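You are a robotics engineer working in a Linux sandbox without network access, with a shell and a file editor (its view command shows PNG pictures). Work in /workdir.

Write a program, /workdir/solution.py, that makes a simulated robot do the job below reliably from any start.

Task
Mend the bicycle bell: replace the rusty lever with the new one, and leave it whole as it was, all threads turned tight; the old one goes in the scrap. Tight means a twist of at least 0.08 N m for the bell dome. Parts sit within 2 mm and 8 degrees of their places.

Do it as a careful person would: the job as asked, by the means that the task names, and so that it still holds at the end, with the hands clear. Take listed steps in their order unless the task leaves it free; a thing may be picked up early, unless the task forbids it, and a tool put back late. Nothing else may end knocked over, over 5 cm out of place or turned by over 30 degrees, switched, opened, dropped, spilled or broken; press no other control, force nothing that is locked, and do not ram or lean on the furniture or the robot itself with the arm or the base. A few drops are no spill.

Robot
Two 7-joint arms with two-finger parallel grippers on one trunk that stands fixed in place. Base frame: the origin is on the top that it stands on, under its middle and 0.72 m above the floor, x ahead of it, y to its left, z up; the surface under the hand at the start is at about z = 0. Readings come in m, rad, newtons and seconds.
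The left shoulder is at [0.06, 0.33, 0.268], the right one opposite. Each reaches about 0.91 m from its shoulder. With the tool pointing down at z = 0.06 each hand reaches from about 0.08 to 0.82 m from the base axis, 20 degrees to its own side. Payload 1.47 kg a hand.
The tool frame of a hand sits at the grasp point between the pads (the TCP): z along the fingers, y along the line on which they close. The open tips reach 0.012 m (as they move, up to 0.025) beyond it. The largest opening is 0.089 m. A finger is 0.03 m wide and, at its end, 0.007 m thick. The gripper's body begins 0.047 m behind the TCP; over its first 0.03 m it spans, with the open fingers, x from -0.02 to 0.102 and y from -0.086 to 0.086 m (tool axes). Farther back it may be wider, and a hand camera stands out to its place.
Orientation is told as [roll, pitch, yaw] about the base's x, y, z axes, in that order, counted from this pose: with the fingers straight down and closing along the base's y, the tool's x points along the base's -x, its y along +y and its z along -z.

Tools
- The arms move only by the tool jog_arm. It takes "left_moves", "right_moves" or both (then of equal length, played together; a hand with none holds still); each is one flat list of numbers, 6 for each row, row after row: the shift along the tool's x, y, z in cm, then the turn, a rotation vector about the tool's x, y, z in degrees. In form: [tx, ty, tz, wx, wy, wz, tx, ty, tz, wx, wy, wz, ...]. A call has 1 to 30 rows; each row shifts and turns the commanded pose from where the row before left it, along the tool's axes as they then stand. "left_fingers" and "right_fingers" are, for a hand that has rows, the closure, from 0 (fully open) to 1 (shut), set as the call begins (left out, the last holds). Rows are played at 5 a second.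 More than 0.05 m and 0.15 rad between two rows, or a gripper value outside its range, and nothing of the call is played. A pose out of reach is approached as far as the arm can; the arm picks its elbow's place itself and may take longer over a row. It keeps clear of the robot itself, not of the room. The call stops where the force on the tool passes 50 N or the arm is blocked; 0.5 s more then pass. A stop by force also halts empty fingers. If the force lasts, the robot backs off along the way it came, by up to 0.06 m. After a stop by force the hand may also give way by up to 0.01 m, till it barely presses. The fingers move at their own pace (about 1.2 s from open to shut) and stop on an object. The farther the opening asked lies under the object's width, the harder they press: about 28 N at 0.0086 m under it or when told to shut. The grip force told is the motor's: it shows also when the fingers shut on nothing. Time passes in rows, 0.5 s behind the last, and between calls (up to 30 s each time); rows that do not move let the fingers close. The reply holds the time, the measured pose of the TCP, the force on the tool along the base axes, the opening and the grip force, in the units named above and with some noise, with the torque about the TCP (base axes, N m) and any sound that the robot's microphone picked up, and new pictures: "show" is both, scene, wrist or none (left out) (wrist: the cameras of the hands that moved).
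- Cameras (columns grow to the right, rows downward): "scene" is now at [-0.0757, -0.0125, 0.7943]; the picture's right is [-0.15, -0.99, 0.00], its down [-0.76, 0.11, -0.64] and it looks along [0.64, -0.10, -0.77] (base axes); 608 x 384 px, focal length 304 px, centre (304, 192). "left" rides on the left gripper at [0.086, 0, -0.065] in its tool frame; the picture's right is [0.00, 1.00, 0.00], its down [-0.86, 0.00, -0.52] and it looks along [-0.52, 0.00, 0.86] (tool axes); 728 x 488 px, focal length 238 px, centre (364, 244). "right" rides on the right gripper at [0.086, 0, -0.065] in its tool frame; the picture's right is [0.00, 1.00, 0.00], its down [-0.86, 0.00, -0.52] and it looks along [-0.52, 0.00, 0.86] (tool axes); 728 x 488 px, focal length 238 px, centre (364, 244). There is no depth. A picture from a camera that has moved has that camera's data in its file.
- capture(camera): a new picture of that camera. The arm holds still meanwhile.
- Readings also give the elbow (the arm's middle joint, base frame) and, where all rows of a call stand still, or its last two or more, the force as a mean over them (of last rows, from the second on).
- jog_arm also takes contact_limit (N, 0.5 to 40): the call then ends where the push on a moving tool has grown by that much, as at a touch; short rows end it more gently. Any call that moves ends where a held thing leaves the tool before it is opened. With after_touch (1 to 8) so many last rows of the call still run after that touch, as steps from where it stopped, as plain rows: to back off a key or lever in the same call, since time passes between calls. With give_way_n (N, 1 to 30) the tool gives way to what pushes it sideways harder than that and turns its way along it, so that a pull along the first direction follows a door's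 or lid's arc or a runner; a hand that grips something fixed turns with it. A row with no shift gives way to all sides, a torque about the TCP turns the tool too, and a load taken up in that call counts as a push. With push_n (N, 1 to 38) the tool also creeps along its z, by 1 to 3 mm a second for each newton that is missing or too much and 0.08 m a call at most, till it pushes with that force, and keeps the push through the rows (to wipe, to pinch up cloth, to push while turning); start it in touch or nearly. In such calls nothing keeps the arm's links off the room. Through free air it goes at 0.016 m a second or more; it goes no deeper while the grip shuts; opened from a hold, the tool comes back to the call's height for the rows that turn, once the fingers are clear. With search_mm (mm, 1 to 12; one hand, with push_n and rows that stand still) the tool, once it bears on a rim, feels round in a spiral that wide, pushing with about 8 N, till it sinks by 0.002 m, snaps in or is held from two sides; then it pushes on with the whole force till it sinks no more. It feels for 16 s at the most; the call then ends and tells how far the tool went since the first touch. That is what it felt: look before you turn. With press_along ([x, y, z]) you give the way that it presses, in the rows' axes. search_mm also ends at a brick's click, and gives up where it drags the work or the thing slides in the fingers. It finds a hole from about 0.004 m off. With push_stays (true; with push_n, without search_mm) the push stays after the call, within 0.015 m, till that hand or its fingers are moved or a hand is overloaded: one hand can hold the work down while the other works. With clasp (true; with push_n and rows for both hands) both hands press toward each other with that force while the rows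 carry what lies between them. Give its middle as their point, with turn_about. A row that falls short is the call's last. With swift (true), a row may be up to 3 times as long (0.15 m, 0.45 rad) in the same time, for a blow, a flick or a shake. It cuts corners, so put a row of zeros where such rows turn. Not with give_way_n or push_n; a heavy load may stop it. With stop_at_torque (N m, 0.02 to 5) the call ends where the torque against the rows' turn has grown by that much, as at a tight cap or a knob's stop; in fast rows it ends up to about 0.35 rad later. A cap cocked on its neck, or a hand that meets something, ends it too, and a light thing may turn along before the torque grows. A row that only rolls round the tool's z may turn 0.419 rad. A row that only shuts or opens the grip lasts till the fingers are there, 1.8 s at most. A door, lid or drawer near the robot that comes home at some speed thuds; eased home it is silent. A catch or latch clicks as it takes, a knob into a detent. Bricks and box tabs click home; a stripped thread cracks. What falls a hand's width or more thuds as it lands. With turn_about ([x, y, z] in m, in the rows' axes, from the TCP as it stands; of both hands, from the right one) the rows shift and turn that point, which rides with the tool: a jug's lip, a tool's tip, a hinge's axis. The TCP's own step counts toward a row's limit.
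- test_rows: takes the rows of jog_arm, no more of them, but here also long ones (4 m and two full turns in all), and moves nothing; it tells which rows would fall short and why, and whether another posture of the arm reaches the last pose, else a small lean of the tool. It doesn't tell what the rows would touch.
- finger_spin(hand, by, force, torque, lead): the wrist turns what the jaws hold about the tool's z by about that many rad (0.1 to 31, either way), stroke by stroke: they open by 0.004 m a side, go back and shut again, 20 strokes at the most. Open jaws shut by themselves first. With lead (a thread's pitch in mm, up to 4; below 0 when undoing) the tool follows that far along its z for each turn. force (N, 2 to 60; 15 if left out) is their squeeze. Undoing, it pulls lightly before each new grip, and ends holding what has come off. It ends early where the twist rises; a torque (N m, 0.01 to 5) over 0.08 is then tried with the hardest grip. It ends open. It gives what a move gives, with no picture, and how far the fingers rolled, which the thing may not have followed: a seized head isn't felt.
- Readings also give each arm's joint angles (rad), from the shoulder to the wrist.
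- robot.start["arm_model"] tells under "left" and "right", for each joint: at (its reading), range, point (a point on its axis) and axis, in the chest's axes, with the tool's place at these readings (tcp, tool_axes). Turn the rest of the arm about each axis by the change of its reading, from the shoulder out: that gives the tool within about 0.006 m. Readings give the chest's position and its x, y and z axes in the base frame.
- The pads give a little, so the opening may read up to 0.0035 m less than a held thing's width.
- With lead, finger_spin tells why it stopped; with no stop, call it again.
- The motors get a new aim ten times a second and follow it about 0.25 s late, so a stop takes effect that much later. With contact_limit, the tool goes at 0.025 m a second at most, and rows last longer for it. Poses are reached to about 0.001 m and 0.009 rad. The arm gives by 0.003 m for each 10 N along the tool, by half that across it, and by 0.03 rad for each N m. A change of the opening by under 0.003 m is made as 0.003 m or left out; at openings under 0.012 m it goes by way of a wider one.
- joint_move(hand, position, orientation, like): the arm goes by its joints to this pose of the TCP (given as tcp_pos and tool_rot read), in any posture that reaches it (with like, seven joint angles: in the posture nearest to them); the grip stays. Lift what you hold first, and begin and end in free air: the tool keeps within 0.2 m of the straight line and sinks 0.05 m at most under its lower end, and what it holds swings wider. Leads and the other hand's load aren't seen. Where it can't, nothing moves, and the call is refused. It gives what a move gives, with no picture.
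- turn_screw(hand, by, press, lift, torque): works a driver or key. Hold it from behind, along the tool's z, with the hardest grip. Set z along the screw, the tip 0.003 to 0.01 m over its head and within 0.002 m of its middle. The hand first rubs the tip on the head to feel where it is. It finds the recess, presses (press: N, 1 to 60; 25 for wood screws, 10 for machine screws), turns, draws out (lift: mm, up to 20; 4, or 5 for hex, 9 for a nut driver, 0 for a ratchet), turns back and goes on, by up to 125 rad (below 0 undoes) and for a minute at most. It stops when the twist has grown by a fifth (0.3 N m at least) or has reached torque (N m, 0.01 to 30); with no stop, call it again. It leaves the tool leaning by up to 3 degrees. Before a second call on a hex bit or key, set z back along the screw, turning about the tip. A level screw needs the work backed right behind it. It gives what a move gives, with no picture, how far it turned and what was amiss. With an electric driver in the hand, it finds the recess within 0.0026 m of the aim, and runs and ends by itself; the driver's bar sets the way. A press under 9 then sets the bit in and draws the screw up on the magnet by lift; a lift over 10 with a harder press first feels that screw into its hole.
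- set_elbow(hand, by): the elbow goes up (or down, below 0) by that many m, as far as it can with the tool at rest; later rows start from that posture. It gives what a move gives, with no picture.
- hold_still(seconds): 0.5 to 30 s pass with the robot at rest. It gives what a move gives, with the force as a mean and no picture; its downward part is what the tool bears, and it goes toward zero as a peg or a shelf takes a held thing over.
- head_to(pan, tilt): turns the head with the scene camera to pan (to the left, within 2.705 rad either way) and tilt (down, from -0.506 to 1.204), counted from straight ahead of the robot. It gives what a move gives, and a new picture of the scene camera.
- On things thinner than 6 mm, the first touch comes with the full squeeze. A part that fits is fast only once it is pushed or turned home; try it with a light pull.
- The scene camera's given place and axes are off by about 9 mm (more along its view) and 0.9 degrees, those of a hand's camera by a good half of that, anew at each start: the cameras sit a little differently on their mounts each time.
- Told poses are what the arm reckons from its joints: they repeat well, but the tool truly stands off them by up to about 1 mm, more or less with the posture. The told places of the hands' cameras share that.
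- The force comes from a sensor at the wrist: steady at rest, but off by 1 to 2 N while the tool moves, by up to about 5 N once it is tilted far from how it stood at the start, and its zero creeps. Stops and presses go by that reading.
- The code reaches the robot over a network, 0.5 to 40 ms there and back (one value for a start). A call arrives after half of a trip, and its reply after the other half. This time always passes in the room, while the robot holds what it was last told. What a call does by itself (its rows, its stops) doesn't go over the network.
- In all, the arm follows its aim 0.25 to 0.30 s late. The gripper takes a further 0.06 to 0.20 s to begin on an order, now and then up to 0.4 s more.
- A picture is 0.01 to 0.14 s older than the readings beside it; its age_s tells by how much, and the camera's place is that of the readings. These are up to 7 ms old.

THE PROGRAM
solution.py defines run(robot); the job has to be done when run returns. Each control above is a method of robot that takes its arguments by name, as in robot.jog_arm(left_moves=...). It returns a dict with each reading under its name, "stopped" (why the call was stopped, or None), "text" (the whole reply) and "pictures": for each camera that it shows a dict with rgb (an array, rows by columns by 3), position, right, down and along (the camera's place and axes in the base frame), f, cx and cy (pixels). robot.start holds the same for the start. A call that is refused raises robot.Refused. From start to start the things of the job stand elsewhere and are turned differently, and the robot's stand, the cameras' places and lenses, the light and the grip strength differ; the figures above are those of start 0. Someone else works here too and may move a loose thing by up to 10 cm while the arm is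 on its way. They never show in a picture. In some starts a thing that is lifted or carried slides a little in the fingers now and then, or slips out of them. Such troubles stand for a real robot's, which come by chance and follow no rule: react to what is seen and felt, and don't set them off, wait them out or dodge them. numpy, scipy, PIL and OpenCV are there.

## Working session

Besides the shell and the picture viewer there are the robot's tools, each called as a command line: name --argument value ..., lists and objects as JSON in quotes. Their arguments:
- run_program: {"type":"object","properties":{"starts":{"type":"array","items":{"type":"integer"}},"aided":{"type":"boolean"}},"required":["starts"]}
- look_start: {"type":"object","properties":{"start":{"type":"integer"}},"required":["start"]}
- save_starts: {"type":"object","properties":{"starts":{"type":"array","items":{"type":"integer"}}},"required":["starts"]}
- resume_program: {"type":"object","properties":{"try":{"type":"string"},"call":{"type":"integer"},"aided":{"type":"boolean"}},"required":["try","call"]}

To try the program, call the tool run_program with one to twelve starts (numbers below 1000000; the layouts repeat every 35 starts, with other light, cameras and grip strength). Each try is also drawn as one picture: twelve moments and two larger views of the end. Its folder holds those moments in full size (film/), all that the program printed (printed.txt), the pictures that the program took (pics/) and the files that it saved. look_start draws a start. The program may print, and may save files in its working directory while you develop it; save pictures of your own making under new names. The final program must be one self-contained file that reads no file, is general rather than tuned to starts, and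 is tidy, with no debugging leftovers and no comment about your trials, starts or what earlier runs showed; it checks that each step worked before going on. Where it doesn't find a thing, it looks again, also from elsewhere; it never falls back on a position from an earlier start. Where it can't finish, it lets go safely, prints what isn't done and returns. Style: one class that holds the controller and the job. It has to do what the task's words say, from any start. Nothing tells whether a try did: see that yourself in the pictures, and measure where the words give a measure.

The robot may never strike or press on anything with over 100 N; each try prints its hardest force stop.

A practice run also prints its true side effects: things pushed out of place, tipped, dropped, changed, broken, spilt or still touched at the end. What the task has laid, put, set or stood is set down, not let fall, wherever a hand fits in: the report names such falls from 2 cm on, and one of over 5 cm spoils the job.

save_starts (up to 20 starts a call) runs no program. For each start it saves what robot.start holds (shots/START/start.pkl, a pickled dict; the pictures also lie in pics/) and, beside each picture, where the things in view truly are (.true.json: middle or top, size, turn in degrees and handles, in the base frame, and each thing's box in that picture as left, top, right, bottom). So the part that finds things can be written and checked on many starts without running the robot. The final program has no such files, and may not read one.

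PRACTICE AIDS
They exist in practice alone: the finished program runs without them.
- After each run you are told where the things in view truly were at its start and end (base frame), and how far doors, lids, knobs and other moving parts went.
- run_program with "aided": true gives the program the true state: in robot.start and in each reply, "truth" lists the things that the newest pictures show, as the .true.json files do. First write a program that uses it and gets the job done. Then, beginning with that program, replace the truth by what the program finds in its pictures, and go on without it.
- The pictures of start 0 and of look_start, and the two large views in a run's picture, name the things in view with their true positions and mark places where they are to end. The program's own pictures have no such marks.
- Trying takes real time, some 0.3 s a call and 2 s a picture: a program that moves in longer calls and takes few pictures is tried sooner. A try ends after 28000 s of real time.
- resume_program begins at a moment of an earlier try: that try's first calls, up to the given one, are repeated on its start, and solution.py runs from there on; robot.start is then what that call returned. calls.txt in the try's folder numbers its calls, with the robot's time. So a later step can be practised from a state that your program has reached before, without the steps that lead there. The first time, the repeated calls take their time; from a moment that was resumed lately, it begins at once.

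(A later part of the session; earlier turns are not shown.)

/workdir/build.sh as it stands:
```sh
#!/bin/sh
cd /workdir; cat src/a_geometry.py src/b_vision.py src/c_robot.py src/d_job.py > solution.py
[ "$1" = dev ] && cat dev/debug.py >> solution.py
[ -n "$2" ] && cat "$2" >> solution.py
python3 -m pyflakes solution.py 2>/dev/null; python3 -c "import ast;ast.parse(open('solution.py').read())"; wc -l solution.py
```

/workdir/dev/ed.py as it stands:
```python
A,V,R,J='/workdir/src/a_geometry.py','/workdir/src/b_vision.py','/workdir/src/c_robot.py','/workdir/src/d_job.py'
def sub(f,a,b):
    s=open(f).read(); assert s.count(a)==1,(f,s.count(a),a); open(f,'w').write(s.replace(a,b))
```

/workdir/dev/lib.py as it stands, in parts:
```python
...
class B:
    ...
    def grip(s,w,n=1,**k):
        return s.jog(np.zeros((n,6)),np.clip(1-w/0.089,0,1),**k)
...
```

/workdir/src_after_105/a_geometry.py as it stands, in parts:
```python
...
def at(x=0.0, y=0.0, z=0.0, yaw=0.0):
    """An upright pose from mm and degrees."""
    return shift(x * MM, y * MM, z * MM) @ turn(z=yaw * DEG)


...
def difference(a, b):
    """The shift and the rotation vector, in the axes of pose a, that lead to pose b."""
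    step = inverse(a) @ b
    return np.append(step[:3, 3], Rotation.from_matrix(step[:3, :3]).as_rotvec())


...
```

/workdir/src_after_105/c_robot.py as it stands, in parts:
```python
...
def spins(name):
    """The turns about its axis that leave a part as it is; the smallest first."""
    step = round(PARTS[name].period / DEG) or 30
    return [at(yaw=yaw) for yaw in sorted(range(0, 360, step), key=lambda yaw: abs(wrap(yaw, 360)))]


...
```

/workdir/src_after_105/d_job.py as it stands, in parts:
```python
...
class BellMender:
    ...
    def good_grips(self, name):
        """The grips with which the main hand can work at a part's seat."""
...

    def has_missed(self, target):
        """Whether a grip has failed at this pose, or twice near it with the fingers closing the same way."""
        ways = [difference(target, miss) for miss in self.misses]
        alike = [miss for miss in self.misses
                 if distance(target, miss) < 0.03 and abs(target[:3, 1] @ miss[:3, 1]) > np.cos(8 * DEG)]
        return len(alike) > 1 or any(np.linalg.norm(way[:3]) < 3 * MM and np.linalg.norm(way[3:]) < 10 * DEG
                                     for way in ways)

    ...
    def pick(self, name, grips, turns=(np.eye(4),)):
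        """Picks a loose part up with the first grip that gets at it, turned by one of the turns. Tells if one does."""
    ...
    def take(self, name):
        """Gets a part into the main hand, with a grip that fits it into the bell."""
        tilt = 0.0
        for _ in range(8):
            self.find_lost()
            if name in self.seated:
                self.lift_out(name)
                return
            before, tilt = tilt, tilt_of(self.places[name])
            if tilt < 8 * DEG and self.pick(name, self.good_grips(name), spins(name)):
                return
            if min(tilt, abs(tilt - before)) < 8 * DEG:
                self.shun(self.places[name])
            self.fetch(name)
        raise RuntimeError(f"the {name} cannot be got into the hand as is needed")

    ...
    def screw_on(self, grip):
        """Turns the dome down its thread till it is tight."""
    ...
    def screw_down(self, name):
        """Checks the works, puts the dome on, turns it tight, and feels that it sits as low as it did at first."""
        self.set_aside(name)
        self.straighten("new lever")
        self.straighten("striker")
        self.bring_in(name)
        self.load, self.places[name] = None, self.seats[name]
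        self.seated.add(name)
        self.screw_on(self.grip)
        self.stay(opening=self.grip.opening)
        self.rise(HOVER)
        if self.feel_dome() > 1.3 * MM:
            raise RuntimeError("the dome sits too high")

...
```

run_program --starts '[514,515,516,517,518,519,520,521,522,523,524,525]'

```text
start 514: the program ran to its end; ended at 438 s after 291 calls; force stops 0; side effects: none; picture: runs/106_start514/film.png
truly, at the start (base frame, m): new lever middle [0.21, -0.127, 0.007], turned -32.0 degrees; bell dome middle [0.28, -0.3, 0.084], turned -90.0 degrees; rusty lever middle [0.252, -0.294, 0.073], turned -90.0 degrees; bikebell scrap top [0.29, -0.56, 0.004], turned -90.0 degrees; scrap middle [0.29, -0.56, 0.012], turned -90.0 degrees; leaflet middle [0.54, -0.296, 0.133], turned -107.0 degrees
truly, at the end (base frame, m): new lever middle [0.252, -0.294, 0.073], turned -91.0 degrees; bell dome middle [0.28, -0.3, 0.084], turned -84.0 degrees; rusty lever middle [0.289, -0.558, 0.011], turned -151.0 degrees; bikebell scrap top [0.29, -0.56, 0.004], turned -90.0 degrees; leaflet middle [0.54, -0.296, 0.133], turned -107.0 degrees; scrap middle [0.29, -0.56, 0.012], turned -90.0 degrees
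The bell is mended and the rusty lever is in the scrap.

start 515: the program ran to its end; ended at 486 s after 316 calls; force stops 0; side effects: none; picture: runs/106_start515/film.png
truly, at the start (base frame, m): new lever middle [0.256, -0.154, 0.007], turned 54.0 degrees; bell dome middle [0.28, -0.3, 0.084], turned -90.0 degrees; rusty lever middle [0.252, -0.294, 0.073], turned -90.0 degrees; bikebell scrap top [0.29, -0.56, 0.004], turned -90.0 degrees; leaflet middle [0.531, -0.312, 0.133], turned -111.0 degrees; scrap middle [0.29, -0.56, 0.012], turned -90.0 degrees
truly, at the end (base frame, m): new lever middle [0.252, -0.294, 0.073], turned -91.0 degrees; bell dome middle [0.28, -0.3, 0.084], turned -87.0 degrees; rusty lever middle [0.288, -0.559, 0.011], turned -151.0 degrees; bikebell scrap top [0.29, -0.56, 0.004], turned -90.0 degrees; leaflet middle [0.531, -0.312, 0.133], turned -111.0 degrees; scrap middle [0.29, -0.56, 0.012], turned -90.0 degrees
Mishap: the striker has slid in the fingers.
The bell is mended and the rusty lever is in the scrap.

start 516: the program ran to its end; ended at 570 s after 369 calls; force stops 0; side effects: none; picture: runs/106_start516/film.png
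truly, at the start (base frame, m): new lever middle [0.588, 0.032, 0.007], turned 127.0 degrees; bell dome middle [0.45, -0.07, 0.084], turned 0.0 degrees; rusty lever middle [0.444, -0.098, 0.073], turned 0.0 degrees; bikebell scrap top [0.71, -0.06, 0.004], turned 0.0 degrees; leaflet middle [0.574, 0.243, 0.133], turned -9.0 degrees
truly, at the end (base frame, m): new lever middle [0.444, -0.098, 0.073], turned 0.0 degrees; bell dome middle [0.45, -0.07, 0.084], turned -13.0 degrees; rusty lever middle [0.71, -0.06, 0.011], turned -8.0 degrees; bikebell scrap top [0.71, -0.06, 0.004], turned 0.0 degrees; scrap middle [0.71, -0.06, 0.012], turned 0.0 degrees; leaflet middle [0.35, 0.551, 0.133], turned 180.0 degrees; leaflet middle [0.574, 0.243, 0.133], turned -9.0 degrees
Mishap: the dome slipped out of the fingers.
The bell is mended and the rusty lever is in the scrap.

start 517: the program ran to its end; ended at 631 s after 390 calls; force stops 0; side effects: none; picture: runs/106_start517/film.png
truly, at the start (base frame, m): new lever middle [0.551, -0.063, 0.007], turned 119.0 degrees; bell dome middle [0.438, 0.127, 0.084], turned 45.0 degrees; rusty lever middle [0.454, 0.104, 0.073], turned 45.0 degrees; bikebell scrap top [0.615, 0.318, 0.004], turned 45.0 degrees; leaflet middle [0.212, 0.237, 0.133], turned 43.0 degrees; scrap middle [0.615, 0.318, 0.012], turned 45.0 degrees
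truly, at the end (base frame, m): new lever middle [0.454, 0.103, 0.073], turned 45.0 degrees; bell dome middle [0.438, 0.127, 0.084], turned 47.0 degrees; rusty lever middle [0.616, 0.318, 0.011], turned 76.0 degrees; bikebell scrap top [0.615, 0.318, 0.004], turned 45.0 degrees; leaflet middle [0.212, 0.237, 0.133], turned 43.0 degrees; scrap middle [0.615, 0.318, 0.012], turned 45.0 degrees
Mishap: the fingers did not get hold of the gear.
The bell is mended and the rusty lever is in the scrap.

start 518: the program ran to its end; ended at 667 s after 417 calls; force stops 0; side effects: none; picture: runs/106_start518/film.png
truly, at the start (base frame, m): new lever middle [0.528, 0.041, 0.007], turned -2.0 degrees; bell dome middle [0.55, -0.07, 0.084], turned 0.0 degrees; rusty lever middle [0.544, -0.098, 0.073], turned 0.0 degrees; bikebell scrap top [0.81, -0.06, 0.004], turned 0.0 degrees; leaflet middle [0.644, 0.225, 0.133], turned 2.0 degrees
truly, at the end (base frame, m): new lever middle [0.544, -0.098, 0.073], turned -1.0 degrees; bell dome middle [0.55, -0.07, 0.084], turned 4.0 degrees; rusty lever middle [0.814, -0.059, 0.011], turned -11.0 degrees; bikebell scrap top [0.81, -0.06, 0.004], turned 0.0 degrees; scrap middle [0.81, -0.06, 0.012], turned 0.0 degrees; leaflet middle [0.644, 0.225, 0.133], turned 2.0 degrees
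Mishap: the gear slipped out of the fingers.
Mishap: the gear is not where it was.
The bell is mended and the rusty lever is in the scrap.

start 519: the program ran to its end; ended at 590 s after 395 calls; force stops 0; side effects: none; picture: runs/106_start519/film.png
truly, at the start (base frame, m): new lever middle [0.155, -0.147, 0.007], turned 87.0 degrees; bell dome middle [0.28, -0.3, 0.084], turned -90.0 degrees; rusty lever middle [0.252, -0.294, 0.073], turned -90.0 degrees; bikebell scrap top [0.29, -0.56, 0.004], turned -90.0 degrees; leaflet middle [0.559, -0.38, 0.133], turned -105.0 degrees; scrap middle [0.29, -0.56, 0.012], turned -90.0 degrees
truly, at the end (base frame, m): new lever middle [0.252, -0.294, 0.073], turned -90.0 degrees; bell dome middle [0.28, -0.3, 0.084], turned -85.0 degrees; rusty lever middle [0.288, -0.56, 0.011], turned -150.0 degrees; bikebell scrap top [0.29, -0.56, 0.004], turned -90.0 degrees; leaflet middle [0.559, -0.38, 0.133], turned -105.0 degrees; scrap middle [0.29, -0.56, 0.012], turned -90.0 degrees
Mishap: the fingers did not get hold of the gear.
Mishap: the fingers did not get hold of the gear.
The bell is mended and the rusty lever is in the scrap.

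start 520: the program ran to its end; ended at 437 s after 282 calls; force stops 0; side effects: none; picture: runs/106_start520/film.png
truly, at the start (base frame, m): new lever middle [0.367, -0.168, 0.007], turned 162.0 degrees; bell dome middle [0.28, -0.3, 0.084], turned -90.0 degrees; rusty lever middle [0.252, -0.294, 0.073], turned -90.0 degrees; bikebell scrap top [0.29, -0.56, 0.004], turned -90.0 degrees; scrap middle [0.29, -0.56, 0.012], turned -90.0 degrees; leaflet middle [0.558, -0.268, 0.133], turned -76.0 degrees
truly, at the end (base frame, m): new lever middle [0.252, -0.294, 0.073], turned -90.0 degrees; bell dome middle [0.28, -0.3, 0.084], turned -83.0 degrees; rusty lever middle [0.288, -0.559, 0.011], turned -151.0 degrees; bikebell scrap top [0.29, -0.56, 0.004], turned -90.0 degrees; leaflet middle [0.558, -0.268, 0.133], turned -76.0 degrees; scrap middle [0.29, -0.56, 0.012], turned -90.0 degrees
The bell is mended and the rusty lever is in the scrap.

start 521: the program ran to its end; ended at 430 s after 284 calls; force stops 0; side effects: none; picture: runs/106_start521/film.png
truly, at the start (base frame, m): new lever middle [0.404, -0.084, 0.007], turned 21.0 degrees; bell dome middle [0.55, -0.07, 0.084], turned 0.0 degrees; rusty lever middle [0.544, -0.098, 0.073], turned 0.0 degrees; bikebell scrap top [0.81, -0.06, 0.004], turned 0.0 degrees; leaflet middle [0.685, 0.211, 0.133], turned -9.0 degrees
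truly, at the end (base frame, m): new lever middle [0.544, -0.098, 0.073], turned 0.0 degrees; bell dome middle [0.55, -0.07, 0.084], turned -27.0 degrees; rusty lever middle [0.813, -0.059, 0.011], turned -13.0 degrees; bikebell scrap top [0.81, -0.06, 0.004], turned 0.0 degrees; scrap middle [0.81, -0.06, 0.012], turned 0.0 degrees; leaflet middle [0.685, 0.211, 0.133], turned -9.0 degrees
The bell is mended and the rusty lever is in the scrap.

start 522: the program ran to its end; ended at 458 s after 288 calls; force stops 0; side effects: none; picture: runs/106_start522/film.png
truly, at the start (base frame, m): new lever middle [0.5, -0.234, 0.007], turned 48.0 degrees; bell dome middle [0.55, -0.07, 0.084], turned 0.0 degrees; rusty lever middle [0.544, -0.098, 0.073], turned 0.0 degrees; bikebell scrap top [0.81, -0.06, 0.004], turned 0.0 degrees; leaflet middle [0.67, 0.236, 0.133], turned 13.0 degrees
truly, at the end (base frame, m): new lever middle [0.544, -0.098, 0.073], turned 0.0 degrees; bell dome middle [0.55, -0.07, 0.084], turned 3.0 degrees; rusty lever middle [0.812, -0.06, 0.011], turned -10.0 degrees; bikebell scrap top [0.809, -0.06, 0.004], turned 0.0 degrees; scrap middle [0.809, -0.06, 0.012], turned 0.0 degrees; leaflet middle [0.67, 0.236, 0.133], turned 13.0 degrees
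The bell is mended and the rusty lever is in the scrap.

start 523: the program ran to its end; ended at 478 s after 311 calls; force stops 0; side effects: none; picture: runs/106_start523/film.png
truly, at the start (base frame, m): new lever middle [0.188, -0.251, 0.007], turned -21.0 degrees; bell dome middle [0.28, -0.3, 0.084], turned -90.0 degrees; rusty lever middle [0.252, -0.294, 0.073], turned -90.0 degrees; bikebell scrap top [0.29, -0.56, 0.004], turned -90.0 degrees; leaflet middle [0.501, -0.275, 0.133], turned -97.0 degrees; scrap middle [0.29, -0.56, 0.012], turned -90.0 degrees
truly, at the end (base frame, m): new lever middle [0.252, -0.294, 0.073], turned -90.0 degrees; bell dome middle [0.28, -0.3, 0.084], turned -84.0 degrees; rusty lever middle [0.289, -0.559, 0.011], turned -151.0 degrees; bikebell scrap top [0.29, -0.56, 0.004], turned -90.0 degrees; leaflet middle [0.501, -0.275, 0.133], turned -97.0 degrees; scrap middle [0.29, -0.56, 0.012], turned -90.0 degrees
The bell is mended and the rusty lever is in the scrap.

start 524: the program ran to its end; ended at 556 s after 358 calls; force stops 0; side effects: none; picture: runs/106_start524/film.png
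truly, at the start (base frame, m): new lever middle [0.155, -0.2, 0.007], turned 6.0 degrees; bell dome middle [0.28, -0.3, 0.084], turned -90.0 degrees; rusty lever middle [0.252, -0.294, 0.073], turned -90.0 degrees; bikebell scrap top [0.29, -0.56, 0.004], turned -90.0 degrees; leaflet middle [0.466, -0.206, 0.133], turned -98.0 degrees; scrap middle [0.29, -0.56, 0.012], turned -90.0 degrees
truly, at the end (base frame, m): new lever middle [0.252, -0.295, 0.073], turned -89.0 degrees; bell dome middle [0.28, -0.3, 0.084], turned -84.0 degrees; rusty lever middle [0.288, -0.559, 0.011], turned -151.0 degrees; bikebell scrap top [0.29, -0.56, 0.004], turned -90.0 degrees; leaflet middle [0.466, -0.206, 0.133], turned -98.0 degrees; scrap middle [0.29, -0.56, 0.012], turned -90.0 degrees
Mishap: the dome is not where it was.
The bell is mended and the rusty lever is in the scrap.

start 525: the program ran to its end; ended at 459 s after 288 calls; force stops 0; side effects: none; picture: runs/106_start525/film.png
truly, at the start (base frame, m): new lever middle [0.392, -0.171, 0.007], turned 112.0 degrees; bell dome middle [0.55, -0.07, 0.084], turned 0.0 degrees; rusty lever middle [0.544, -0.098, 0.073], turned 0.0 degrees; bikebell scrap top [0.81, -0.06, 0.004], turned 0.0 degrees; leaflet middle [0.628, 0.165, 0.133], turned 5.0 degrees
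truly, at the end (base frame, m): new lever middle [0.543, -0.098, 0.073], turned -3.0 degrees; bell dome middle [0.55, -0.07, 0.084], turned 5.0 degrees; rusty lever middle [0.812, -0.058, 0.011], turned -11.0 degrees; bikebell scrap top [0.81, -0.06, 0.004], turned 0.0 degrees; leaflet middle [0.628, 0.165, 0.133], turned 5.0 degrees; scrap middle [0.81, -0.06, 0.012], turned 0.0 degrees
The bell is mended and the rusty lever is in the scrap.
```

View /workdir/runs/106_start521/film.png

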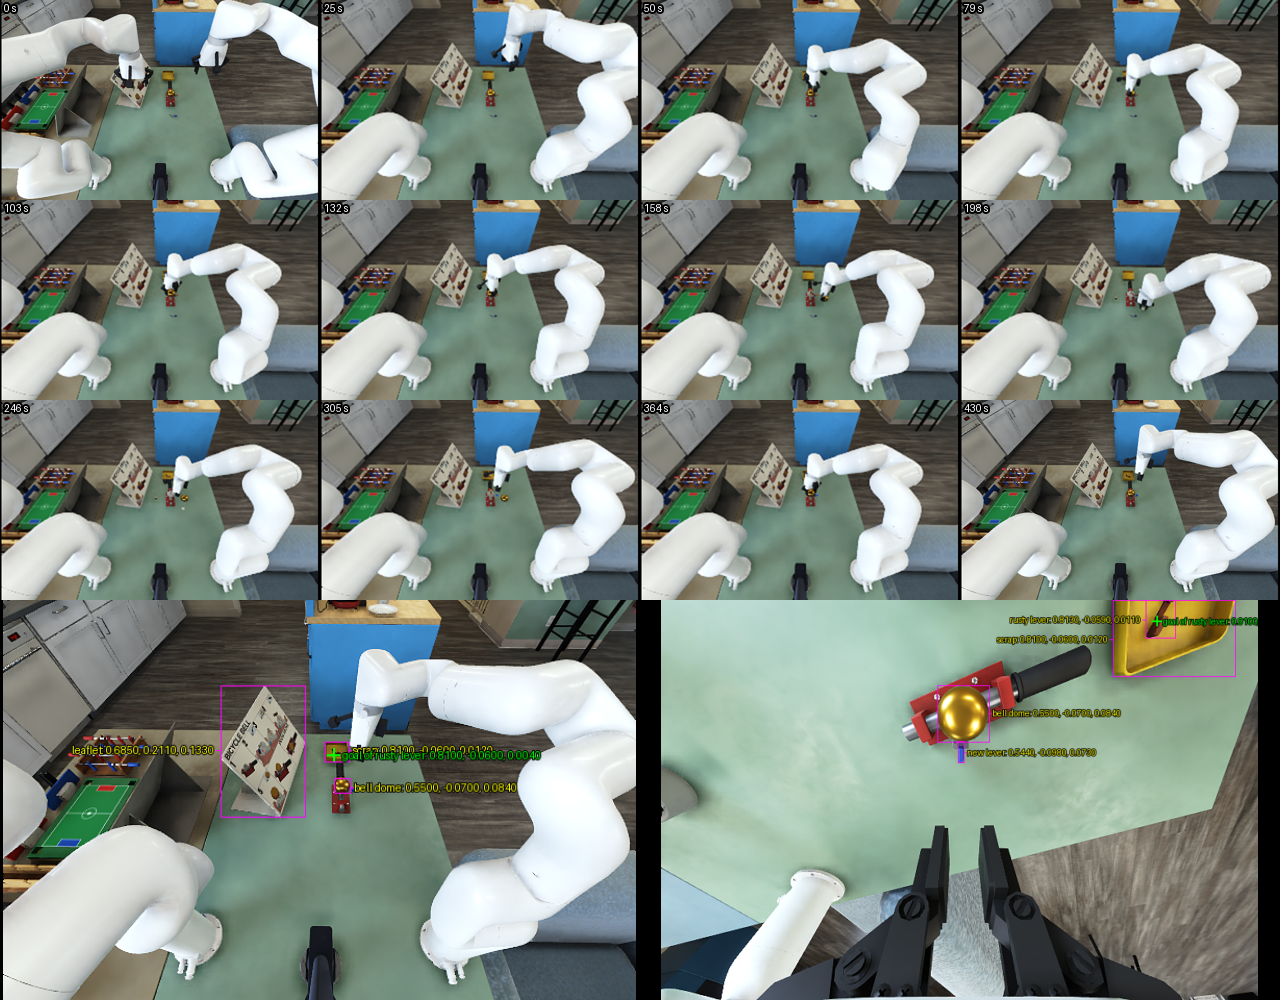

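run_program --starts '[526,527,528,529,530,531,532,533,534,535,536,537]'

```text
start 526: the program ran to its end; ended at 470 s after 307 calls; force stops 0; side effects: none; picture: runs/107_start526/film.png
truly, at the start (base frame, m): new lever middle [0.214, -0.208, 0.007], turned -155.0 degrees; bell dome middle [0.28, -0.3, 0.084], turned -90.0 degrees; rusty lever middle [0.252, -0.294, 0.073], turned -90.0 degrees; bikebell scrap top [0.29, -0.56, 0.004], turned -90.0 degrees; leaflet middle [0.56, -0.322, 0.133], turned -75.0 degrees; scrap middle [0.29, -0.56, 0.012], turned -90.0 degrees
truly, at the end (base frame, m): new lever middle [0.252, -0.294, 0.073], turned -90.0 degrees; bell dome middle [0.28, -0.3, 0.084], turned -85.0 degrees; rusty lever middle [0.29, -0.558, 0.011], turned -150.0 degrees; bikebell scrap top [0.29, -0.56, 0.004], turned -90.0 degrees; leaflet middle [0.56, -0.322, 0.133], turned -75.0 degrees; scrap middle [0.29, -0.56, 0.012], turned -90.0 degrees
The bell is mended and the rusty lever is in the scrap.

start 527: the program ran to its end; ended at 456 s after 289 calls; force stops 0; side effects: none; picture: runs/107_start527/film.png
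truly, at the start (base frame, m): new lever middle [0.538, 0.091, 0.007], turned -49.0 degrees; bell dome middle [0.509, 0.269, 0.084], turned 45.0 degrees; rusty lever middle [0.525, 0.245, 0.073], turned 45.0 degrees; bikebell scrap top [0.686, 0.46, 0.004], turned 45.0 degrees; leaflet middle [0.365, 0.476, 0.133], turned 58.0 degrees
truly, at the end (base frame, m): new lever middle [0.525, 0.245, 0.073], turned 44.0 degrees; bell dome middle [0.509, 0.269, 0.084], turned 49.0 degrees; rusty lever middle [0.686, 0.46, 0.011], turned -20.0 degrees; bikebell scrap top [0.686, 0.46, 0.004], turned 45.0 degrees; leaflet middle [0.365, 0.476, 0.133], turned 58.0 degrees; scrap middle [0.686, 0.46, 0.012], turned 45.0 degrees
The bell is mended and the rusty lever is in the scrap.

start 528: the program ran to its end; ended at 435 s after 286 calls; force stops 0; side effects: none; picture: runs/107_start528/film.png
truly, at the start (base frame, m): new lever middle [0.344, -0.134, 0.007], turned -54.0 degrees; bell dome middle [0.28, -0.3, 0.084], turned -90.0 degrees; rusty lever middle [0.252, -0.294, 0.073], turned -90.0 degrees; bikebell scrap top [0.29, -0.56, 0.004], turned -90.0 degrees; leaflet middle [0.573, -0.303, 0.133], turned -82.0 degrees; scrap middle [0.29, -0.56, 0.012], turned -90.0 degrees
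truly, at the end (base frame, m): new lever middle [0.252, -0.294, 0.073], turned -90.0 degrees; bell dome middle [0.28, -0.3, 0.084], turned -85.0 degrees; rusty lever middle [0.288, -0.56, 0.011], turned -151.0 degrees; bikebell scrap top [0.29, -0.56, 0.004], turned -90.0 degrees; leaflet middle [0.573, -0.303, 0.133], turned -82.0 degrees; scrap middle [0.29, -0.56, 0.012], turned -90.0 degrees
The bell is mended and the rusty lever is in the scrap.

start 529: the program ran to its end; ended at 442 s after 281 calls; force stops 0; side effects: none; picture: runs/107_start529/film.png
truly, at the start (base frame, m): new lever middle [0.282, -0.171, 0.007], turned -70.0 degrees; bell dome middle [0.28, -0.3, 0.084], turned -90.0 degrees; rusty lever middle [0.252, -0.294, 0.073], turned -90.0 degrees; bikebell scrap top [0.29, -0.56, 0.004], turned -90.0 degrees; leaflet middle [0.515, -0.215, 0.133], turned -92.0 degrees; scrap middle [0.29, -0.56, 0.012], turned -90.0 degrees
truly, at the end (base frame, m): new lever middle [0.252, -0.294, 0.073], turned -90.0 degrees; bell dome middle [0.28, -0.3, 0.084], turned -86.0 degrees; rusty lever middle [0.288, -0.559, 0.011], turned -151.0 degrees; bikebell scrap top [0.29, -0.56, 0.004], turned -90.0 degrees; leaflet middle [0.515, -0.215, 0.133], turned -92.0 degrees; scrap middle [0.29, -0.56, 0.012], turned -90.0 degrees
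The bell is mended and the rusty lever is in the scrap.

start 530: the program ran to its end; ended at 453 s after 285 calls; force stops 0; side effects: none; picture: runs/107_start530/film.png
truly, at the start (base frame, m): new lever middle [0.559, -0.186, 0.007], turned 148.0 degrees; bell dome middle [0.55, -0.07, 0.084], turned 0.0 degrees; rusty lever middle [0.544, -0.098, 0.073], turned 0.0 degrees; bikebell scrap top [0.81, -0.06, 0.004], turned 0.0 degrees; leaflet middle [0.626, 0.211, 0.133], turned -14.0 degrees
truly, at the end (base frame, m): new lever middle [0.544, -0.098, 0.073], turned 0.0 degrees; bell dome middle [0.55, -0.07, 0.084], turned 5.0 degrees; rusty lever middle [0.812, -0.059, 0.011], turned -10.0 degrees; bikebell scrap top [0.81, -0.06, 0.004], turned 0.0 degrees; leaflet middle [0.626, 0.211, 0.133], turned -14.0 degrees; scrap middle [0.81, -0.06, 0.012], turned 0.0 degrees
The bell is mended and the rusty lever is in the scrap.

start 531: the program ran to its end; ended at 486 s after 311 calls; force stops 0; side effects: none; picture: runs/107_start531/film.png
truly, at the start (base frame, m): new lever middle [0.632, 0.147, 0.007], turned -18.0 degrees; bell dome middle [0.509, 0.269, 0.084], turned 45.0 degrees; rusty lever middle [0.525, 0.245, 0.073], turned 45.0 degrees; bikebell scrap top [0.686, 0.46, 0.004], turned 45.0 degrees; leaflet middle [0.368, 0.444, 0.133], turned 55.0 degrees; scrap middle [0.686, 0.46, 0.012], turned 45.0 degrees
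truly, at the end (base frame, m): new lever middle [0.525, 0.244, 0.073], turned 44.0 degrees; bell dome middle [0.509, 0.269, 0.084], turned 51.0 degrees; rusty lever middle [0.686, 0.46, 0.011], turned 70.0 degrees; bikebell scrap top [0.686, 0.46, 0.004], turned 45.0 degrees; leaflet middle [0.368, 0.444, 0.133], turned 55.0 degrees; scrap middle [0.686, 0.46, 0.012], turned 45.0 degrees
The bell is mended and the rusty lever is in the scrap.

start 532: the program ran to its end; ended at 447 s after 288 calls; force stops 0; side effects: none; picture: runs/107_start532/film.png
truly, at the start (base frame, m): new lever middle [0.587, -0.165, 0.007], turned 2.0 degrees; bell dome middle [0.55, -0.07, 0.084], turned 0.0 degrees; rusty lever middle [0.544, -0.098, 0.073], turned 0.0 degrees; bikebell scrap top [0.81, -0.06, 0.004], turned 0.0 degrees; leaflet middle [0.644, 0.253, 0.133], turned 8.0 degrees
truly, at the end (base frame, m): new lever middle [0.544, -0.098, 0.073], turned 0.0 degrees; bell dome middle [0.55, -0.07, 0.084], turned 5.0 degrees; rusty lever middle [0.813, -0.06, 0.011], turned -11.0 degrees; bikebell scrap top [0.81, -0.06, 0.004], turned 0.0 degrees; scrap middle [0.81, -0.06, 0.012], turned 0.0 degrees; leaflet middle [0.644, 0.253, 0.133], turned 8.0 degrees
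The bell is mended and the rusty lever is in the scrap.

start 533: the program ran to its end; ended at 586 s after 377 calls; force stops 0; side effects: none; picture: runs/107_start533/film.png
truly, at the start (base frame, m): new lever middle [0.186, -0.336, 0.007], turned 172.0 degrees; bell dome middle [0.28, -0.3, 0.084], turned -90.0 degrees; rusty lever middle [0.252, -0.294, 0.073], turned -90.0 degrees; bikebell scrap top [0.29, -0.56, 0.004], turned -90.0 degrees; scrap middle [0.29, -0.56, 0.012], turned -90.0 degrees; leaflet middle [0.529, -0.359, 0.133], turned -88.0 degrees
truly, at the end (base frame, m): new lever middle [0.252, -0.294, 0.073], turned -90.0 degrees; bell dome middle [0.28, -0.3, 0.084], turned -89.0 degrees; rusty lever middle [0.289, -0.559, 0.011], turned -151.0 degrees; bikebell scrap top [0.29, -0.56, 0.004], turned -90.0 degrees; leaflet middle [0.529, -0.359, 0.133], turned -88.0 degrees; scrap middle [0.29, -0.56, 0.012], turned -90.0 degrees
The bell is mended and the rusty lever is in the scrap.

start 534: the program ran to its end; ended at 480 s after 320 calls; force stops 0; side effects: none; picture: runs/107_start534/film.png
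truly, at the start (base frame, m): new lever middle [0.156, -0.311, 0.007], turned -177.0 degrees; bell dome middle [0.28, -0.3, 0.084], turned -90.0 degrees; rusty lever middle [0.252, -0.294, 0.073], turned -90.0 degrees; bikebell scrap top [0.29, -0.56, 0.004], turned -90.0 degrees; scrap middle [0.29, -0.56, 0.012], turned -90.0 degrees; leaflet middle [0.475, -0.264, 0.133], turned -95.0 degrees
truly, at the end (base frame, m): new lever middle [0.252, -0.294, 0.073], turned -90.0 degrees; bell dome middle [0.28, -0.3, 0.084], turned -86.0 degrees; rusty lever middle [0.288, -0.559, 0.011], turned -151.0 degrees; bikebell scrap top [0.29, -0.56, 0.004], turned -90.0 degrees; leaflet middle [0.475, -0.264, 0.133], turned -95.0 degrees; scrap middle [0.29, -0.56, 0.012], turned -90.0 degrees
The bell is mended and the rusty lever is in the scrap.

start 535: the program ran to its end; ended at 447 s after 284 calls; force stops 0; side effects: none; picture: runs/107_start535/film.png
truly, at the start (base frame, m): new lever middle [0.522, 0.028, 0.007], turned -62.0 degrees; bell dome middle [0.55, -0.07, 0.084], turned 0.0 degrees; rusty lever middle [0.544, -0.098, 0.073], turned 0.0 degrees; bikebell scrap top [0.81, -0.06, 0.004], turned 0.0 degrees; leaflet middle [0.638, 0.235, 0.133], turned -7.0 degrees
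truly, at the end (base frame, m): new lever middle [0.544, -0.098, 0.073], turned 0.0 degrees; bell dome middle [0.55, -0.07, 0.084], turned 6.0 degrees; rusty lever middle [0.814, -0.059, 0.011], turned -12.0 degrees; bikebell scrap top [0.81, -0.06, 0.004], turned 0.0 degrees; scrap middle [0.81, -0.06, 0.012], turned 0.0 degrees; leaflet middle [0.638, 0.235, 0.133], turned -7.0 degrees
The bell is mended and the rusty lever is in the scrap.

start 536: the program ran to its end; ended at 453 s after 307 calls; force stops 0; side effects: none; picture: runs/107_start536/film.png
truly, at the start (base frame, m): new lever middle [0.165, -0.176, 0.007], turned 25.0 degrees; bell dome middle [0.28, -0.3, 0.084], turned -90.0 degrees; rusty lever middle [0.252, -0.294, 0.073], turned -90.0 degrees; bikebell scrap top [0.29, -0.56, 0.004], turned -90.0 degrees; leaflet middle [0.548, -0.291, 0.133], turned -91.0 degrees; scrap middle [0.29, -0.56, 0.012], turned -90.0 degrees
truly, at the end (base frame, m): new lever middle [0.252, -0.294, 0.073], turned -89.0 degrees; bell dome middle [0.28, -0.3, 0.084], turned -86.0 degrees; rusty lever middle [0.288, -0.558, 0.011], turned -150.0 degrees; bikebell scrap top [0.29, -0.56, 0.004], turned -90.0 degrees; leaflet middle [0.548, -0.291, 0.133], turned -91.0 degrees; scrap middle [0.29, -0.56, 0.012], turned -90.0 degrees
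The bell is mended and the rusty lever is in the scrap.

start 537: the program ran to its end; ended at 444 s after 285 calls; force stops 0; side effects: none; picture: runs/107_start537/film.png
truly, at the start (base frame, m): new lever middle [0.379, 0.0, 0.007], turned 48.0 degrees; bell dome middle [0.55, -0.07, 0.084], turned 0.0 degrees; rusty lever middle [0.544, -0.098, 0.073], turned 0.0 degrees; bikebell scrap top [0.81, -0.06, 0.004], turned 0.0 degrees; leaflet middle [0.64, 0.242, 0.133], turned -4.0 degrees
truly, at the end (base frame, m): new lever middle [0.544, -0.098, 0.073], turned 0.0 degrees; bell dome middle [0.55, -0.07, 0.084], turned -27.0 degrees; rusty lever middle [0.814, -0.059, 0.011], turned -13.0 degrees; bikebell scrap top [0.81, -0.06, 0.004], turned 0.0 degrees; scrap middle [0.81, -0.06, 0.012], turned 0.0 degrees; leaflet middle [0.64, 0.242, 0.133], turned -4.0 degrees
The bell is mended and the rusty lever is in the scrap.
```

```bash
cd /workdir; f=runs/104_start1410/log.txt; grep -n "REACH_SPOT" $f | head -1; awk '/UNSCREW/{p=1} p&&/TAKE_UP|MOVED bell|LAY_DOWN|REACH_SPOT|LET_GO|CONFIRM dome|fit dome/{print} /SET_ASIDE striker/{exit}' $f | cut -c1-170 | tail -6; echo; awk '/SET_ASIDE striker/{exit} {print}' $f | tail -22 | grep "jog_a\|~" | cut -c1-200; echo; awk '/TAKE dome/{n++} n==2{print} /SLIP_ON dome/{exit}' $f | grep -v "fit " | cut -c1-210 | head -30
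```

```text
124:  93  143.0    REACH_SPOT
  99  148.7       fit dome v10 share 0.55 (559.5 -181.8 33.6 y-161.8 t16.5) moved [1.2 1.1 2.7 -4.6 5.8 0.0]  TRUE [0.56, -0.179, 0.047] y-53.0 t0
  99  148.7       fit dome v10 share 0.41 (559.9 -181.3 28.9 y-160.9 t8.5) moved [2.6 2.3 -0.4 10.0 -12.0 -0.0]  TRUE [0.56, -0.179, 0.047] y-53.0 t0
 101  153.1    LET_GO
 104  156.3    CONFIRM dome
 105  156.3       fit dome v11 share 0.99 (560.0 -180.2 -0.0 y-161.0 t0.0) moved [0.7 0.5 0.0 0.0 0.0 0.0]  TRUE [0.56, -0.179, 0.013] y-54.0 t0
 105  156.3       fit dome v11 share 1.00 (560.0 -180.2 -0.0 y-161.0 t0.0) moved [0.7 0.5 0.0 0.0 0.0 0.0]  TRUE [0.56, -0.179, 0.013] y-54.0 t0

 100  151.2      . r jog_a 7 {'contact_limit': 4} (560.1 -180.0 26.8 y-121.2 t0.3) F [ 0.5  0.  -0.6] Tz 0.02 w57.7 el 6  TRUE [0.56, -0.179, 0.017] y-54.0 t0
 101  153.1      . r jog_a 11 {'contact_limit': 2} (560.3 -179.7 22.8 y-121.1 t0.2) F [ 0.7 -0.1 -0.3] Tz 0.02 w57.7 el 6 stopped in row 7 (right hand): F changed by as much as was asked; the commande
 102  154.2       . r jog_a 1 {'right_fingers': 0.24} (560.3 -179.7 22.7 y-121.1 t0.1) F [ 0.4 -0.1 -0.4] Tz 0.02 w67.5 el 6  
 103  155.2       . r jog_a 2  (559.1 -179.6 32.7 y-121.1 t0.2) F [ 0.4 -0.1 -0.6] Tz 0.01 w67.5 el 5  
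 104  156.3       . r jog_a 3  (560.0 -180.3 82.8 y-121.1 t0.2) F [ 0.4 -0.2 -0.6] Tz 0.02 w67.5 el 4  

 217  309.0   TAKE dome
 217  309.0    PICK dome
 218  310.7       . r jog_a 1 {'right_fingers': 0.24} (544.9 -71.0 162.6 y-179.3 t0.3) F [ 0.5  0.  -0.1] Tz 0.0 w68.3 el 10  
 220  313.9       . r jog_a 13 {'right_fingers': 0.24} (560.2 -180.9 70.3 y-131.2 t0.0) F [ 0.7 -0.1 -0.2] Tz 0.02 w68.3 el 12  
 220  313.9     CONFIRM dome
 221  313.9        look v35
 221  313.9      -> confirm True
 221  313.9     CLOSE_ON dome
 222  314.8        . r jog_a 1 {'right_fingers': 0.24} (559.6 -179.9 54.8 y-130.8 t0.1) F [ 0.6 -0.3 -0.1] Tz 0.01 w68.3 el 12  
 223  316.6        . r jog_a 6 {'contact_limit': 4} (560.6 -180.3 24.3 y-131.2 t0.1) F [ 0.2  0.1 -0.2] Tz 0.01 w68.3 el 14  
 224  318.1        . r jog_a 1 {'right_fingers': 0.47} (560.2 -180.4 24.5 y-131.2 t0.2) F [0.2 0.2 0. ] Tz 0.01 w56.3 el 14  
 225  320.4       . r jog_a 9 {'contact_limit': 10} (560.2 -179.7 70.0 y-131.2 t0.1) F [ 0.5  0.  -0.8] Tz 0.01 w56.3 el 12  TRUE [0.56, -0.179, 0.058] y-54.0 t0
 225  320.4     -> pick True
 226  320.4     look v36
 226  320.4   MEASURE_LOAD
 226  320.4    HAS_SLID
 226  320.4     -> has_slid False
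 226  320.4    held vs grip [-0.3 0.0 0.7 -0.1 -0.5 0.2]
 228  323.4     . r jog_a 8  (549.6 -71.4 130.4 y-109.9 t0.6) F [ 0.4  0.  -0.6] Tz 0.01 w56.3 el 1  TRUE [0.55, -0.07, 0.119] y-33.0 t1
 229  323.4     look v37
 229  323.4   MEASURE_LOAD
 229  323.4    HAS_SLID
 229  323.4     -> has_slid False
 229  323.4    held vs grip [-0.6 -0.1 0.9 -0.2 -0.1 0.2]
 229  323.4   SLIP_ON dome
```

run_program --starts '[538,539,540,541,542,543,544,545,546,547,548,549]'

```text
start 538: the program ran to its end; ended at 654 s after 428 calls; force stops 0; side effects: none; picture: runs/108_start538/film.png
truly, at the start (base frame, m): new lever middle [0.363, -0.376, 0.007], turned 114.0 degrees; bell dome middle [0.28, -0.3, 0.084], turned -90.0 degrees; rusty lever middle [0.252, -0.294, 0.073], turned -90.0 degrees; bikebell scrap top [0.29, -0.56, 0.004], turned -90.0 degrees; scrap middle [0.29, -0.56, 0.012], turned -90.0 degrees; leaflet middle [0.6, -0.359, 0.133], turned -85.0 degrees
truly, at the end (base frame, m): new lever middle [0.253, -0.294, 0.073], turned -90.0 degrees; bell dome middle [0.28, -0.3, 0.084], turned -85.0 degrees; rusty lever middle [0.289, -0.559, 0.011], turned -151.0 degrees; bikebell scrap top [0.29, -0.56, 0.004], turned -90.0 degrees; scrap middle [0.29, -0.56, 0.012], turned -90.0 degrees; leaflet middle [0.6, -0.359, 0.133], turned -85.0 degrees
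Mishap: the new lever is not where it was.
Mishap: the new lever does not come away.
The bell is mended and the rusty lever is in the scrap.

start 539: the program ran to its end; ended at 631 s after 420 calls; force stops 0; side effects: none; picture: runs/108_start539/film.png
truly, at the start (base frame, m): new lever middle [0.11, -0.175, 0.007], turned 134.0 degrees; bell dome middle [0.28, -0.3, 0.084], turned -90.0 degrees; bikebell scrap top [0.29, -0.56, 0.004], turned -90.0 degrees; scrap middle [0.29, -0.56, 0.012], turned -90.0 degrees; leaflet middle [0.539, -0.274, 0.133], turned -75.0 degrees
truly, at the end (base frame, m): new lever middle [0.252, -0.294, 0.073], turned -89.0 degrees; bell dome middle [0.28, -0.3, 0.084], turned -90.0 degrees; rusty lever middle [0.288, -0.559, 0.011], turned -151.0 degrees; bikebell scrap top [0.29, -0.56, 0.004], turned -90.0 degrees; leaflet middle [0.539, -0.274, 0.133], turned -75.0 degrees; scrap middle [0.29, -0.56, 0.012], turned -90.0 degrees
Mishap: the new lever slipped out of the fingers.
Mishap: the hand did not get to where it was sent.
Mishap: the gear does not go onto its pin.
The bell is mended and the rusty lever is in the scrap.

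start 540: the program ran to its end; ended at 453 s after 300 calls; force stops 0; side effects: none; picture: runs/108_start540/film.png
truly, at the start (base frame, m): new lever middle [0.248, -0.213, 0.007], turned -7.0 degrees; bell dome middle [0.28, -0.3, 0.084], turned -90.0 degrees; rusty lever middle [0.252, -0.294, 0.073], turned -90.0 degrees; bikebell scrap top [0.29, -0.56, 0.004], turned -90.0 degrees; scrap middle [0.29, -0.56, 0.012], turned -90.0 degrees; leaflet middle [0.583, -0.386, 0.133], turned -103.0 degrees
truly, at the end (base frame, m): new lever middle [0.252, -0.294, 0.073], turned -89.0 degrees; bell dome middle [0.28, -0.3, 0.084], turned -84.0 degrees; rusty lever middle [0.288, -0.559, 0.011], turned -151.0 degrees; bikebell scrap top [0.29, -0.56, 0.004], turned -90.0 degrees; scrap middle [0.29, -0.56, 0.012], turned -90.0 degrees; leaflet middle [0.583, -0.386, 0.133], turned -103.0 degrees
The bell is mended and the rusty lever is in the scrap.

start 541: the program ran to its end; ended at 444 s after 289 calls; force stops 0; side effects: none; picture: runs/108_start541/film.png
truly, at the start (base frame, m): new lever middle [0.299, 0.052, 0.007], turned -108.0 degrees; bell dome middle [0.55, -0.07, 0.084], turned 0.0 degrees; rusty lever middle [0.544, -0.098, 0.073], turned 0.0 degrees; bikebell scrap top [0.81, -0.06, 0.004], turned 0.0 degrees; leaflet middle [0.652, 0.216, 0.133], turned -10.0 degrees
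truly, at the end (base frame, m): new lever middle [0.544, -0.098, 0.073], turned 0.0 degrees; bell dome middle [0.55, -0.07, 0.084], turned -23.0 degrees; rusty lever middle [0.813, -0.06, 0.011], turned -11.0 degrees; bikebell scrap top [0.81, -0.06, 0.004], turned 0.0 degrees; scrap middle [0.81, -0.06, 0.012], turned 0.0 degrees; leaflet middle [0.652, 0.216, 0.133], turned -10.0 degrees
The bell is mended and the rusty lever is in the scrap.

start 542: the program ran to its end; ended at 434 s after 285 calls; force stops 0; side effects: none; picture: runs/108_start542/film.png
truly, at the start (base frame, m): new lever middle [0.6, -0.18, 0.007], turned 43.0 degrees; bell dome middle [0.55, -0.07, 0.084], turned 0.0 degrees; rusty lever middle [0.544, -0.098, 0.073], turned 0.0 degrees; bikebell scrap top [0.81, -0.06, 0.004], turned 0.0 degrees; leaflet middle [0.626, 0.248, 0.133], turned -2.0 degrees
truly, at the end (base frame, m): new lever middle [0.544, -0.098, 0.073], turned 0.0 degrees; bell dome middle [0.55, -0.07, 0.084], turned 5.0 degrees; rusty lever middle [0.812, -0.059, 0.011], turned -9.0 degrees; bikebell scrap top [0.81, -0.06, 0.004], turned 0.0 degrees; scrap middle [0.81, -0.06, 0.012], turned 0.0 degrees; leaflet middle [0.626, 0.248, 0.133], turned -2.0 degrees
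The bell is mended and the rusty lever is in the scrap.

start 543: the program ran to its end; ended at 449 s after 284 calls; force stops 0; side effects: none; picture: runs/108_start543/film.png
truly, at the start (base frame, m): new lever middle [0.675, -0.181, 0.007], turned -119.0 degrees; bell dome middle [0.55, -0.07, 0.084], turned 0.0 degrees; rusty lever middle [0.544, -0.098, 0.073], turned 0.0 degrees; bikebell scrap top [0.81, -0.06, 0.004], turned 0.0 degrees; leaflet middle [0.674, 0.148, 0.133], turned 3.0 degrees
truly, at the end (base frame, m): new lever middle [0.544, -0.098, 0.073], turned 0.0 degrees; bell dome middle [0.55, -0.07, 0.084], turned 4.0 degrees; rusty lever middle [0.812, -0.059, 0.011], turned -10.0 degrees; bikebell scrap top [0.81, -0.06, 0.004], turned 0.0 degrees; leaflet middle [0.674, 0.148, 0.133], turned 3.0 degrees; scrap middle [0.81, -0.06, 0.012], turned 0.0 degrees
The bell is mended and the rusty lever is in the scrap.

start 544: the program ran to its end; ended at 454 s after 295 calls; force stops 0; side effects: none; picture: runs/108_start544/film.png
truly, at the start (base frame, m): new lever middle [0.457, -0.208, 0.007], turned -174.0 degrees; bell dome middle [0.55, -0.07, 0.084], turned 0.0 degrees; rusty lever middle [0.544, -0.098, 0.073], turned 0.0 degrees; bikebell scrap top [0.567, -0.191, 0.004], turned 118.0 degrees; scrap middle [0.567, -0.191, 0.012], turned 118.0 degrees
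truly, at the end (base frame, m): new lever middle [0.544, -0.098, 0.073], turned 0.0 degrees; bell dome middle [0.55, -0.07, 0.084], turned -29.0 degrees; rusty lever middle [0.567, -0.191, 0.011], turned -9.0 degrees; bikebell scrap top [0.567, -0.191, 0.004], turned 118.0 degrees; scrap middle [0.567, -0.191, 0.012], turned 118.0 degrees; leaflet middle [0.69, 0.13, 0.133], turned -13.0 degrees
The bell is mended and the rusty lever is in the scrap.

start 545: the program ran to its end; ended at 494 s after 324 calls; force stops 0; side effects: none; picture: runs/108_start545/film.png
truly, at the start (base frame, m): new lever middle [0.178, -0.225, 0.007], turned 97.0 degrees; bell dome middle [0.28, -0.3, 0.084], turned -90.0 degrees; rusty lever middle [0.252, -0.294, 0.073], turned -90.0 degrees; bikebell scrap top [0.29, -0.56, 0.004], turned -90.0 degrees; leaflet middle [0.537, -0.409, 0.133], turned -96.0 degrees; scrap middle [0.29, -0.56, 0.012], turned -90.0 degrees
truly, at the end (base frame, m): new lever middle [0.252, -0.294, 0.073], turned -90.0 degrees; bell dome middle [0.28, -0.3, 0.084], turned -86.0 degrees; rusty lever middle [0.289, -0.559, 0.011], turned -151.0 degrees; bikebell scrap top [0.29, -0.56, 0.004], turned -90.0 degrees; leaflet middle [0.537, -0.409, 0.133], turned -96.0 degrees; scrap middle [0.29, -0.56, 0.012], turned -90.0 degrees
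The bell is mended and the rusty lever is in the scrap.

start 546: the program ran to its end; ended at 451 s after 285 calls; force stops 0; side effects: none; picture: runs/108_start546/film.png
truly, at the start (base frame, m): new lever middle [0.263, -0.188, 0.007], turned -55.0 degrees; bell dome middle [0.28, -0.3, 0.084], turned -90.0 degrees; rusty lever middle [0.252, -0.294, 0.073], turned -90.0 degrees; bikebell scrap top [0.29, -0.56, 0.004], turned -90.0 degrees; leaflet middle [0.487, -0.327, 0.133], turned -93.0 degrees; scrap middle [0.29, -0.56, 0.012], turned -90.0 degrees
truly, at the end (base frame, m): new lever middle [0.252, -0.294, 0.073], turned -90.0 degrees; bell dome middle [0.28, -0.3, 0.084], turned -116.0 degrees; rusty lever middle [0.289, -0.559, 0.011], turned -152.0 degrees; bikebell scrap top [0.29, -0.56, 0.004], turned -90.0 degrees; leaflet middle [0.487, -0.327, 0.133], turned -93.0 degrees; scrap middle [0.29, -0.56, 0.012], turned -90.0 degrees
The bell is mended and the rusty lever is in the scrap.

start 547: the program ran to its end; ended at 455 s after 291 calls; force stops 0; side effects: none; picture: runs/108_start547/film.png
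truly, at the start (base frame, m): new lever middle [0.443, -0.161, 0.007], turned -71.0 degrees; bell dome middle [0.55, -0.07, 0.084], turned 0.0 degrees; rusty lever middle [0.544, -0.098, 0.073], turned 0.0 degrees; bikebell scrap top [0.81, -0.06, 0.004], turned 0.0 degrees; leaflet middle [0.641, 0.157, 0.133], turned -2.0 degrees
truly, at the end (base frame, m): new lever middle [0.544, -0.098, 0.073], turned -1.0 degrees; bell dome middle [0.55, -0.07, 0.084], turned 4.0 degrees; rusty lever middle [0.813, -0.06, 0.011], turned -12.0 degrees; bikebell scrap top [0.81, -0.06, 0.004], turned 0.0 degrees; leaflet middle [0.641, 0.157, 0.133], turned -2.0 degrees; scrap middle [0.81, -0.06, 0.012], turned 0.0 degrees
The bell is mended and the rusty lever is in the scrap.

start 548: the program ran to its end; ended at 430 s after 284 calls; force stops 0; side effects: none; picture: runs/108_start548/film.png
truly, at the start (base frame, m): new lever middle [0.399, 0.015, 0.007], turned 9.0 degrees; bell dome middle [0.55, -0.07, 0.084], turned 0.0 degrees; rusty lever middle [0.544, -0.098, 0.073], turned 0.0 degrees; bikebell scrap top [0.81, -0.06, 0.004], turned 0.0 degrees; leaflet middle [0.585, 0.235, 0.133], turned -13.0 degrees
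truly, at the end (base frame, m): new lever middle [0.544, -0.098, 0.073], turned 0.0 degrees; bell dome middle [0.55, -0.07, 0.084], turned 5.0 degrees; rusty lever middle [0.812, -0.058, 0.011], turned -12.0 degrees; bikebell scrap top [0.81, -0.059, 0.004], turned 0.0 degrees; scrap middle [0.81, -0.059, 0.012], turned 0.0 degrees; leaflet middle [0.585, 0.235, 0.133], turned -13.0 degrees
The bell is mended and the rusty lever is in the scrap.

start 549: the program ran to its end; ended at 449 s after 292 calls; force stops 0; side effects: none; picture: runs/108_start549/film.png
truly, at the start (base frame, m): new lever middle [0.209, -0.127, 0.007], turned -32.0 degrees; bell dome middle [0.28, -0.3, 0.084], turned -90.0 degrees; rusty lever middle [0.252, -0.294, 0.073], turned -90.0 degrees; bikebell scrap top [0.29, -0.56, 0.004], turned -90.0 degrees; leaflet middle [0.54, -0.296, 0.133], turned -107.0 degrees; scrap middle [0.29, -0.56, 0.012], turned -90.0 degrees
truly, at the end (base frame, m): new lever middle [0.252, -0.294, 0.073], turned -90.0 degrees; bell dome middle [0.28, -0.3, 0.084], turned -86.0 degrees; rusty lever middle [0.289, -0.559, 0.011], turned -152.0 degrees; bikebell scrap top [0.29, -0.56, 0.004], turned -90.0 degrees; leaflet middle [0.54, -0.296, 0.133], turned -107.0 degrees; scrap middle [0.29, -0.56, 0.012], turned -90.0 degrees
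The bell is mended and the rusty lever is in the scrap.
```

```bash
cd /workdir; python3 - <<'E'
exec(open('/workdir/dev/ed.py').read())
sub(J,'''    def has_missed(self, target):''','''    def carrying_grips(self, name):
        """The grips that bring a loose part into its seat, turned as it was. The dome can be held a little askew."""
        yaws = (0, 30, -30) if name == "dome" else (0,)
        return [grip._replace(tool=at(yaw=yaw) @ grip.tool) for yaw in yaws for grip in self.good_grips(name)]

    def has_missed(self, target):''')
sub(J,'''self.pick(name, self.good_grips(name), spins(name))''','''self.pick(name, self.carrying_grips(name), spins(name))''')
sub(J,'''        self.screw_on(self.grip)
''','''        self.screw_on(min(self.good_grips(name), key=lambda grip: abs(difference(grip.tool, self.grip.tool)[5])))
''')
E
awk 'length>120' src/*.py; ./build.sh dev; grep -n -i "block\|short\|out of reach" runs/108_start539/calls.txt | cut -c1-300 | head -5; sed -n 200,203p runs/108_start539/calls.txt | cut -c1-200
```

```text
1960 solution.py
200 288.9 s test_rows
201 290.9 s jog_arm
202 290.9 s capture
203 291.0 s test_rows
```

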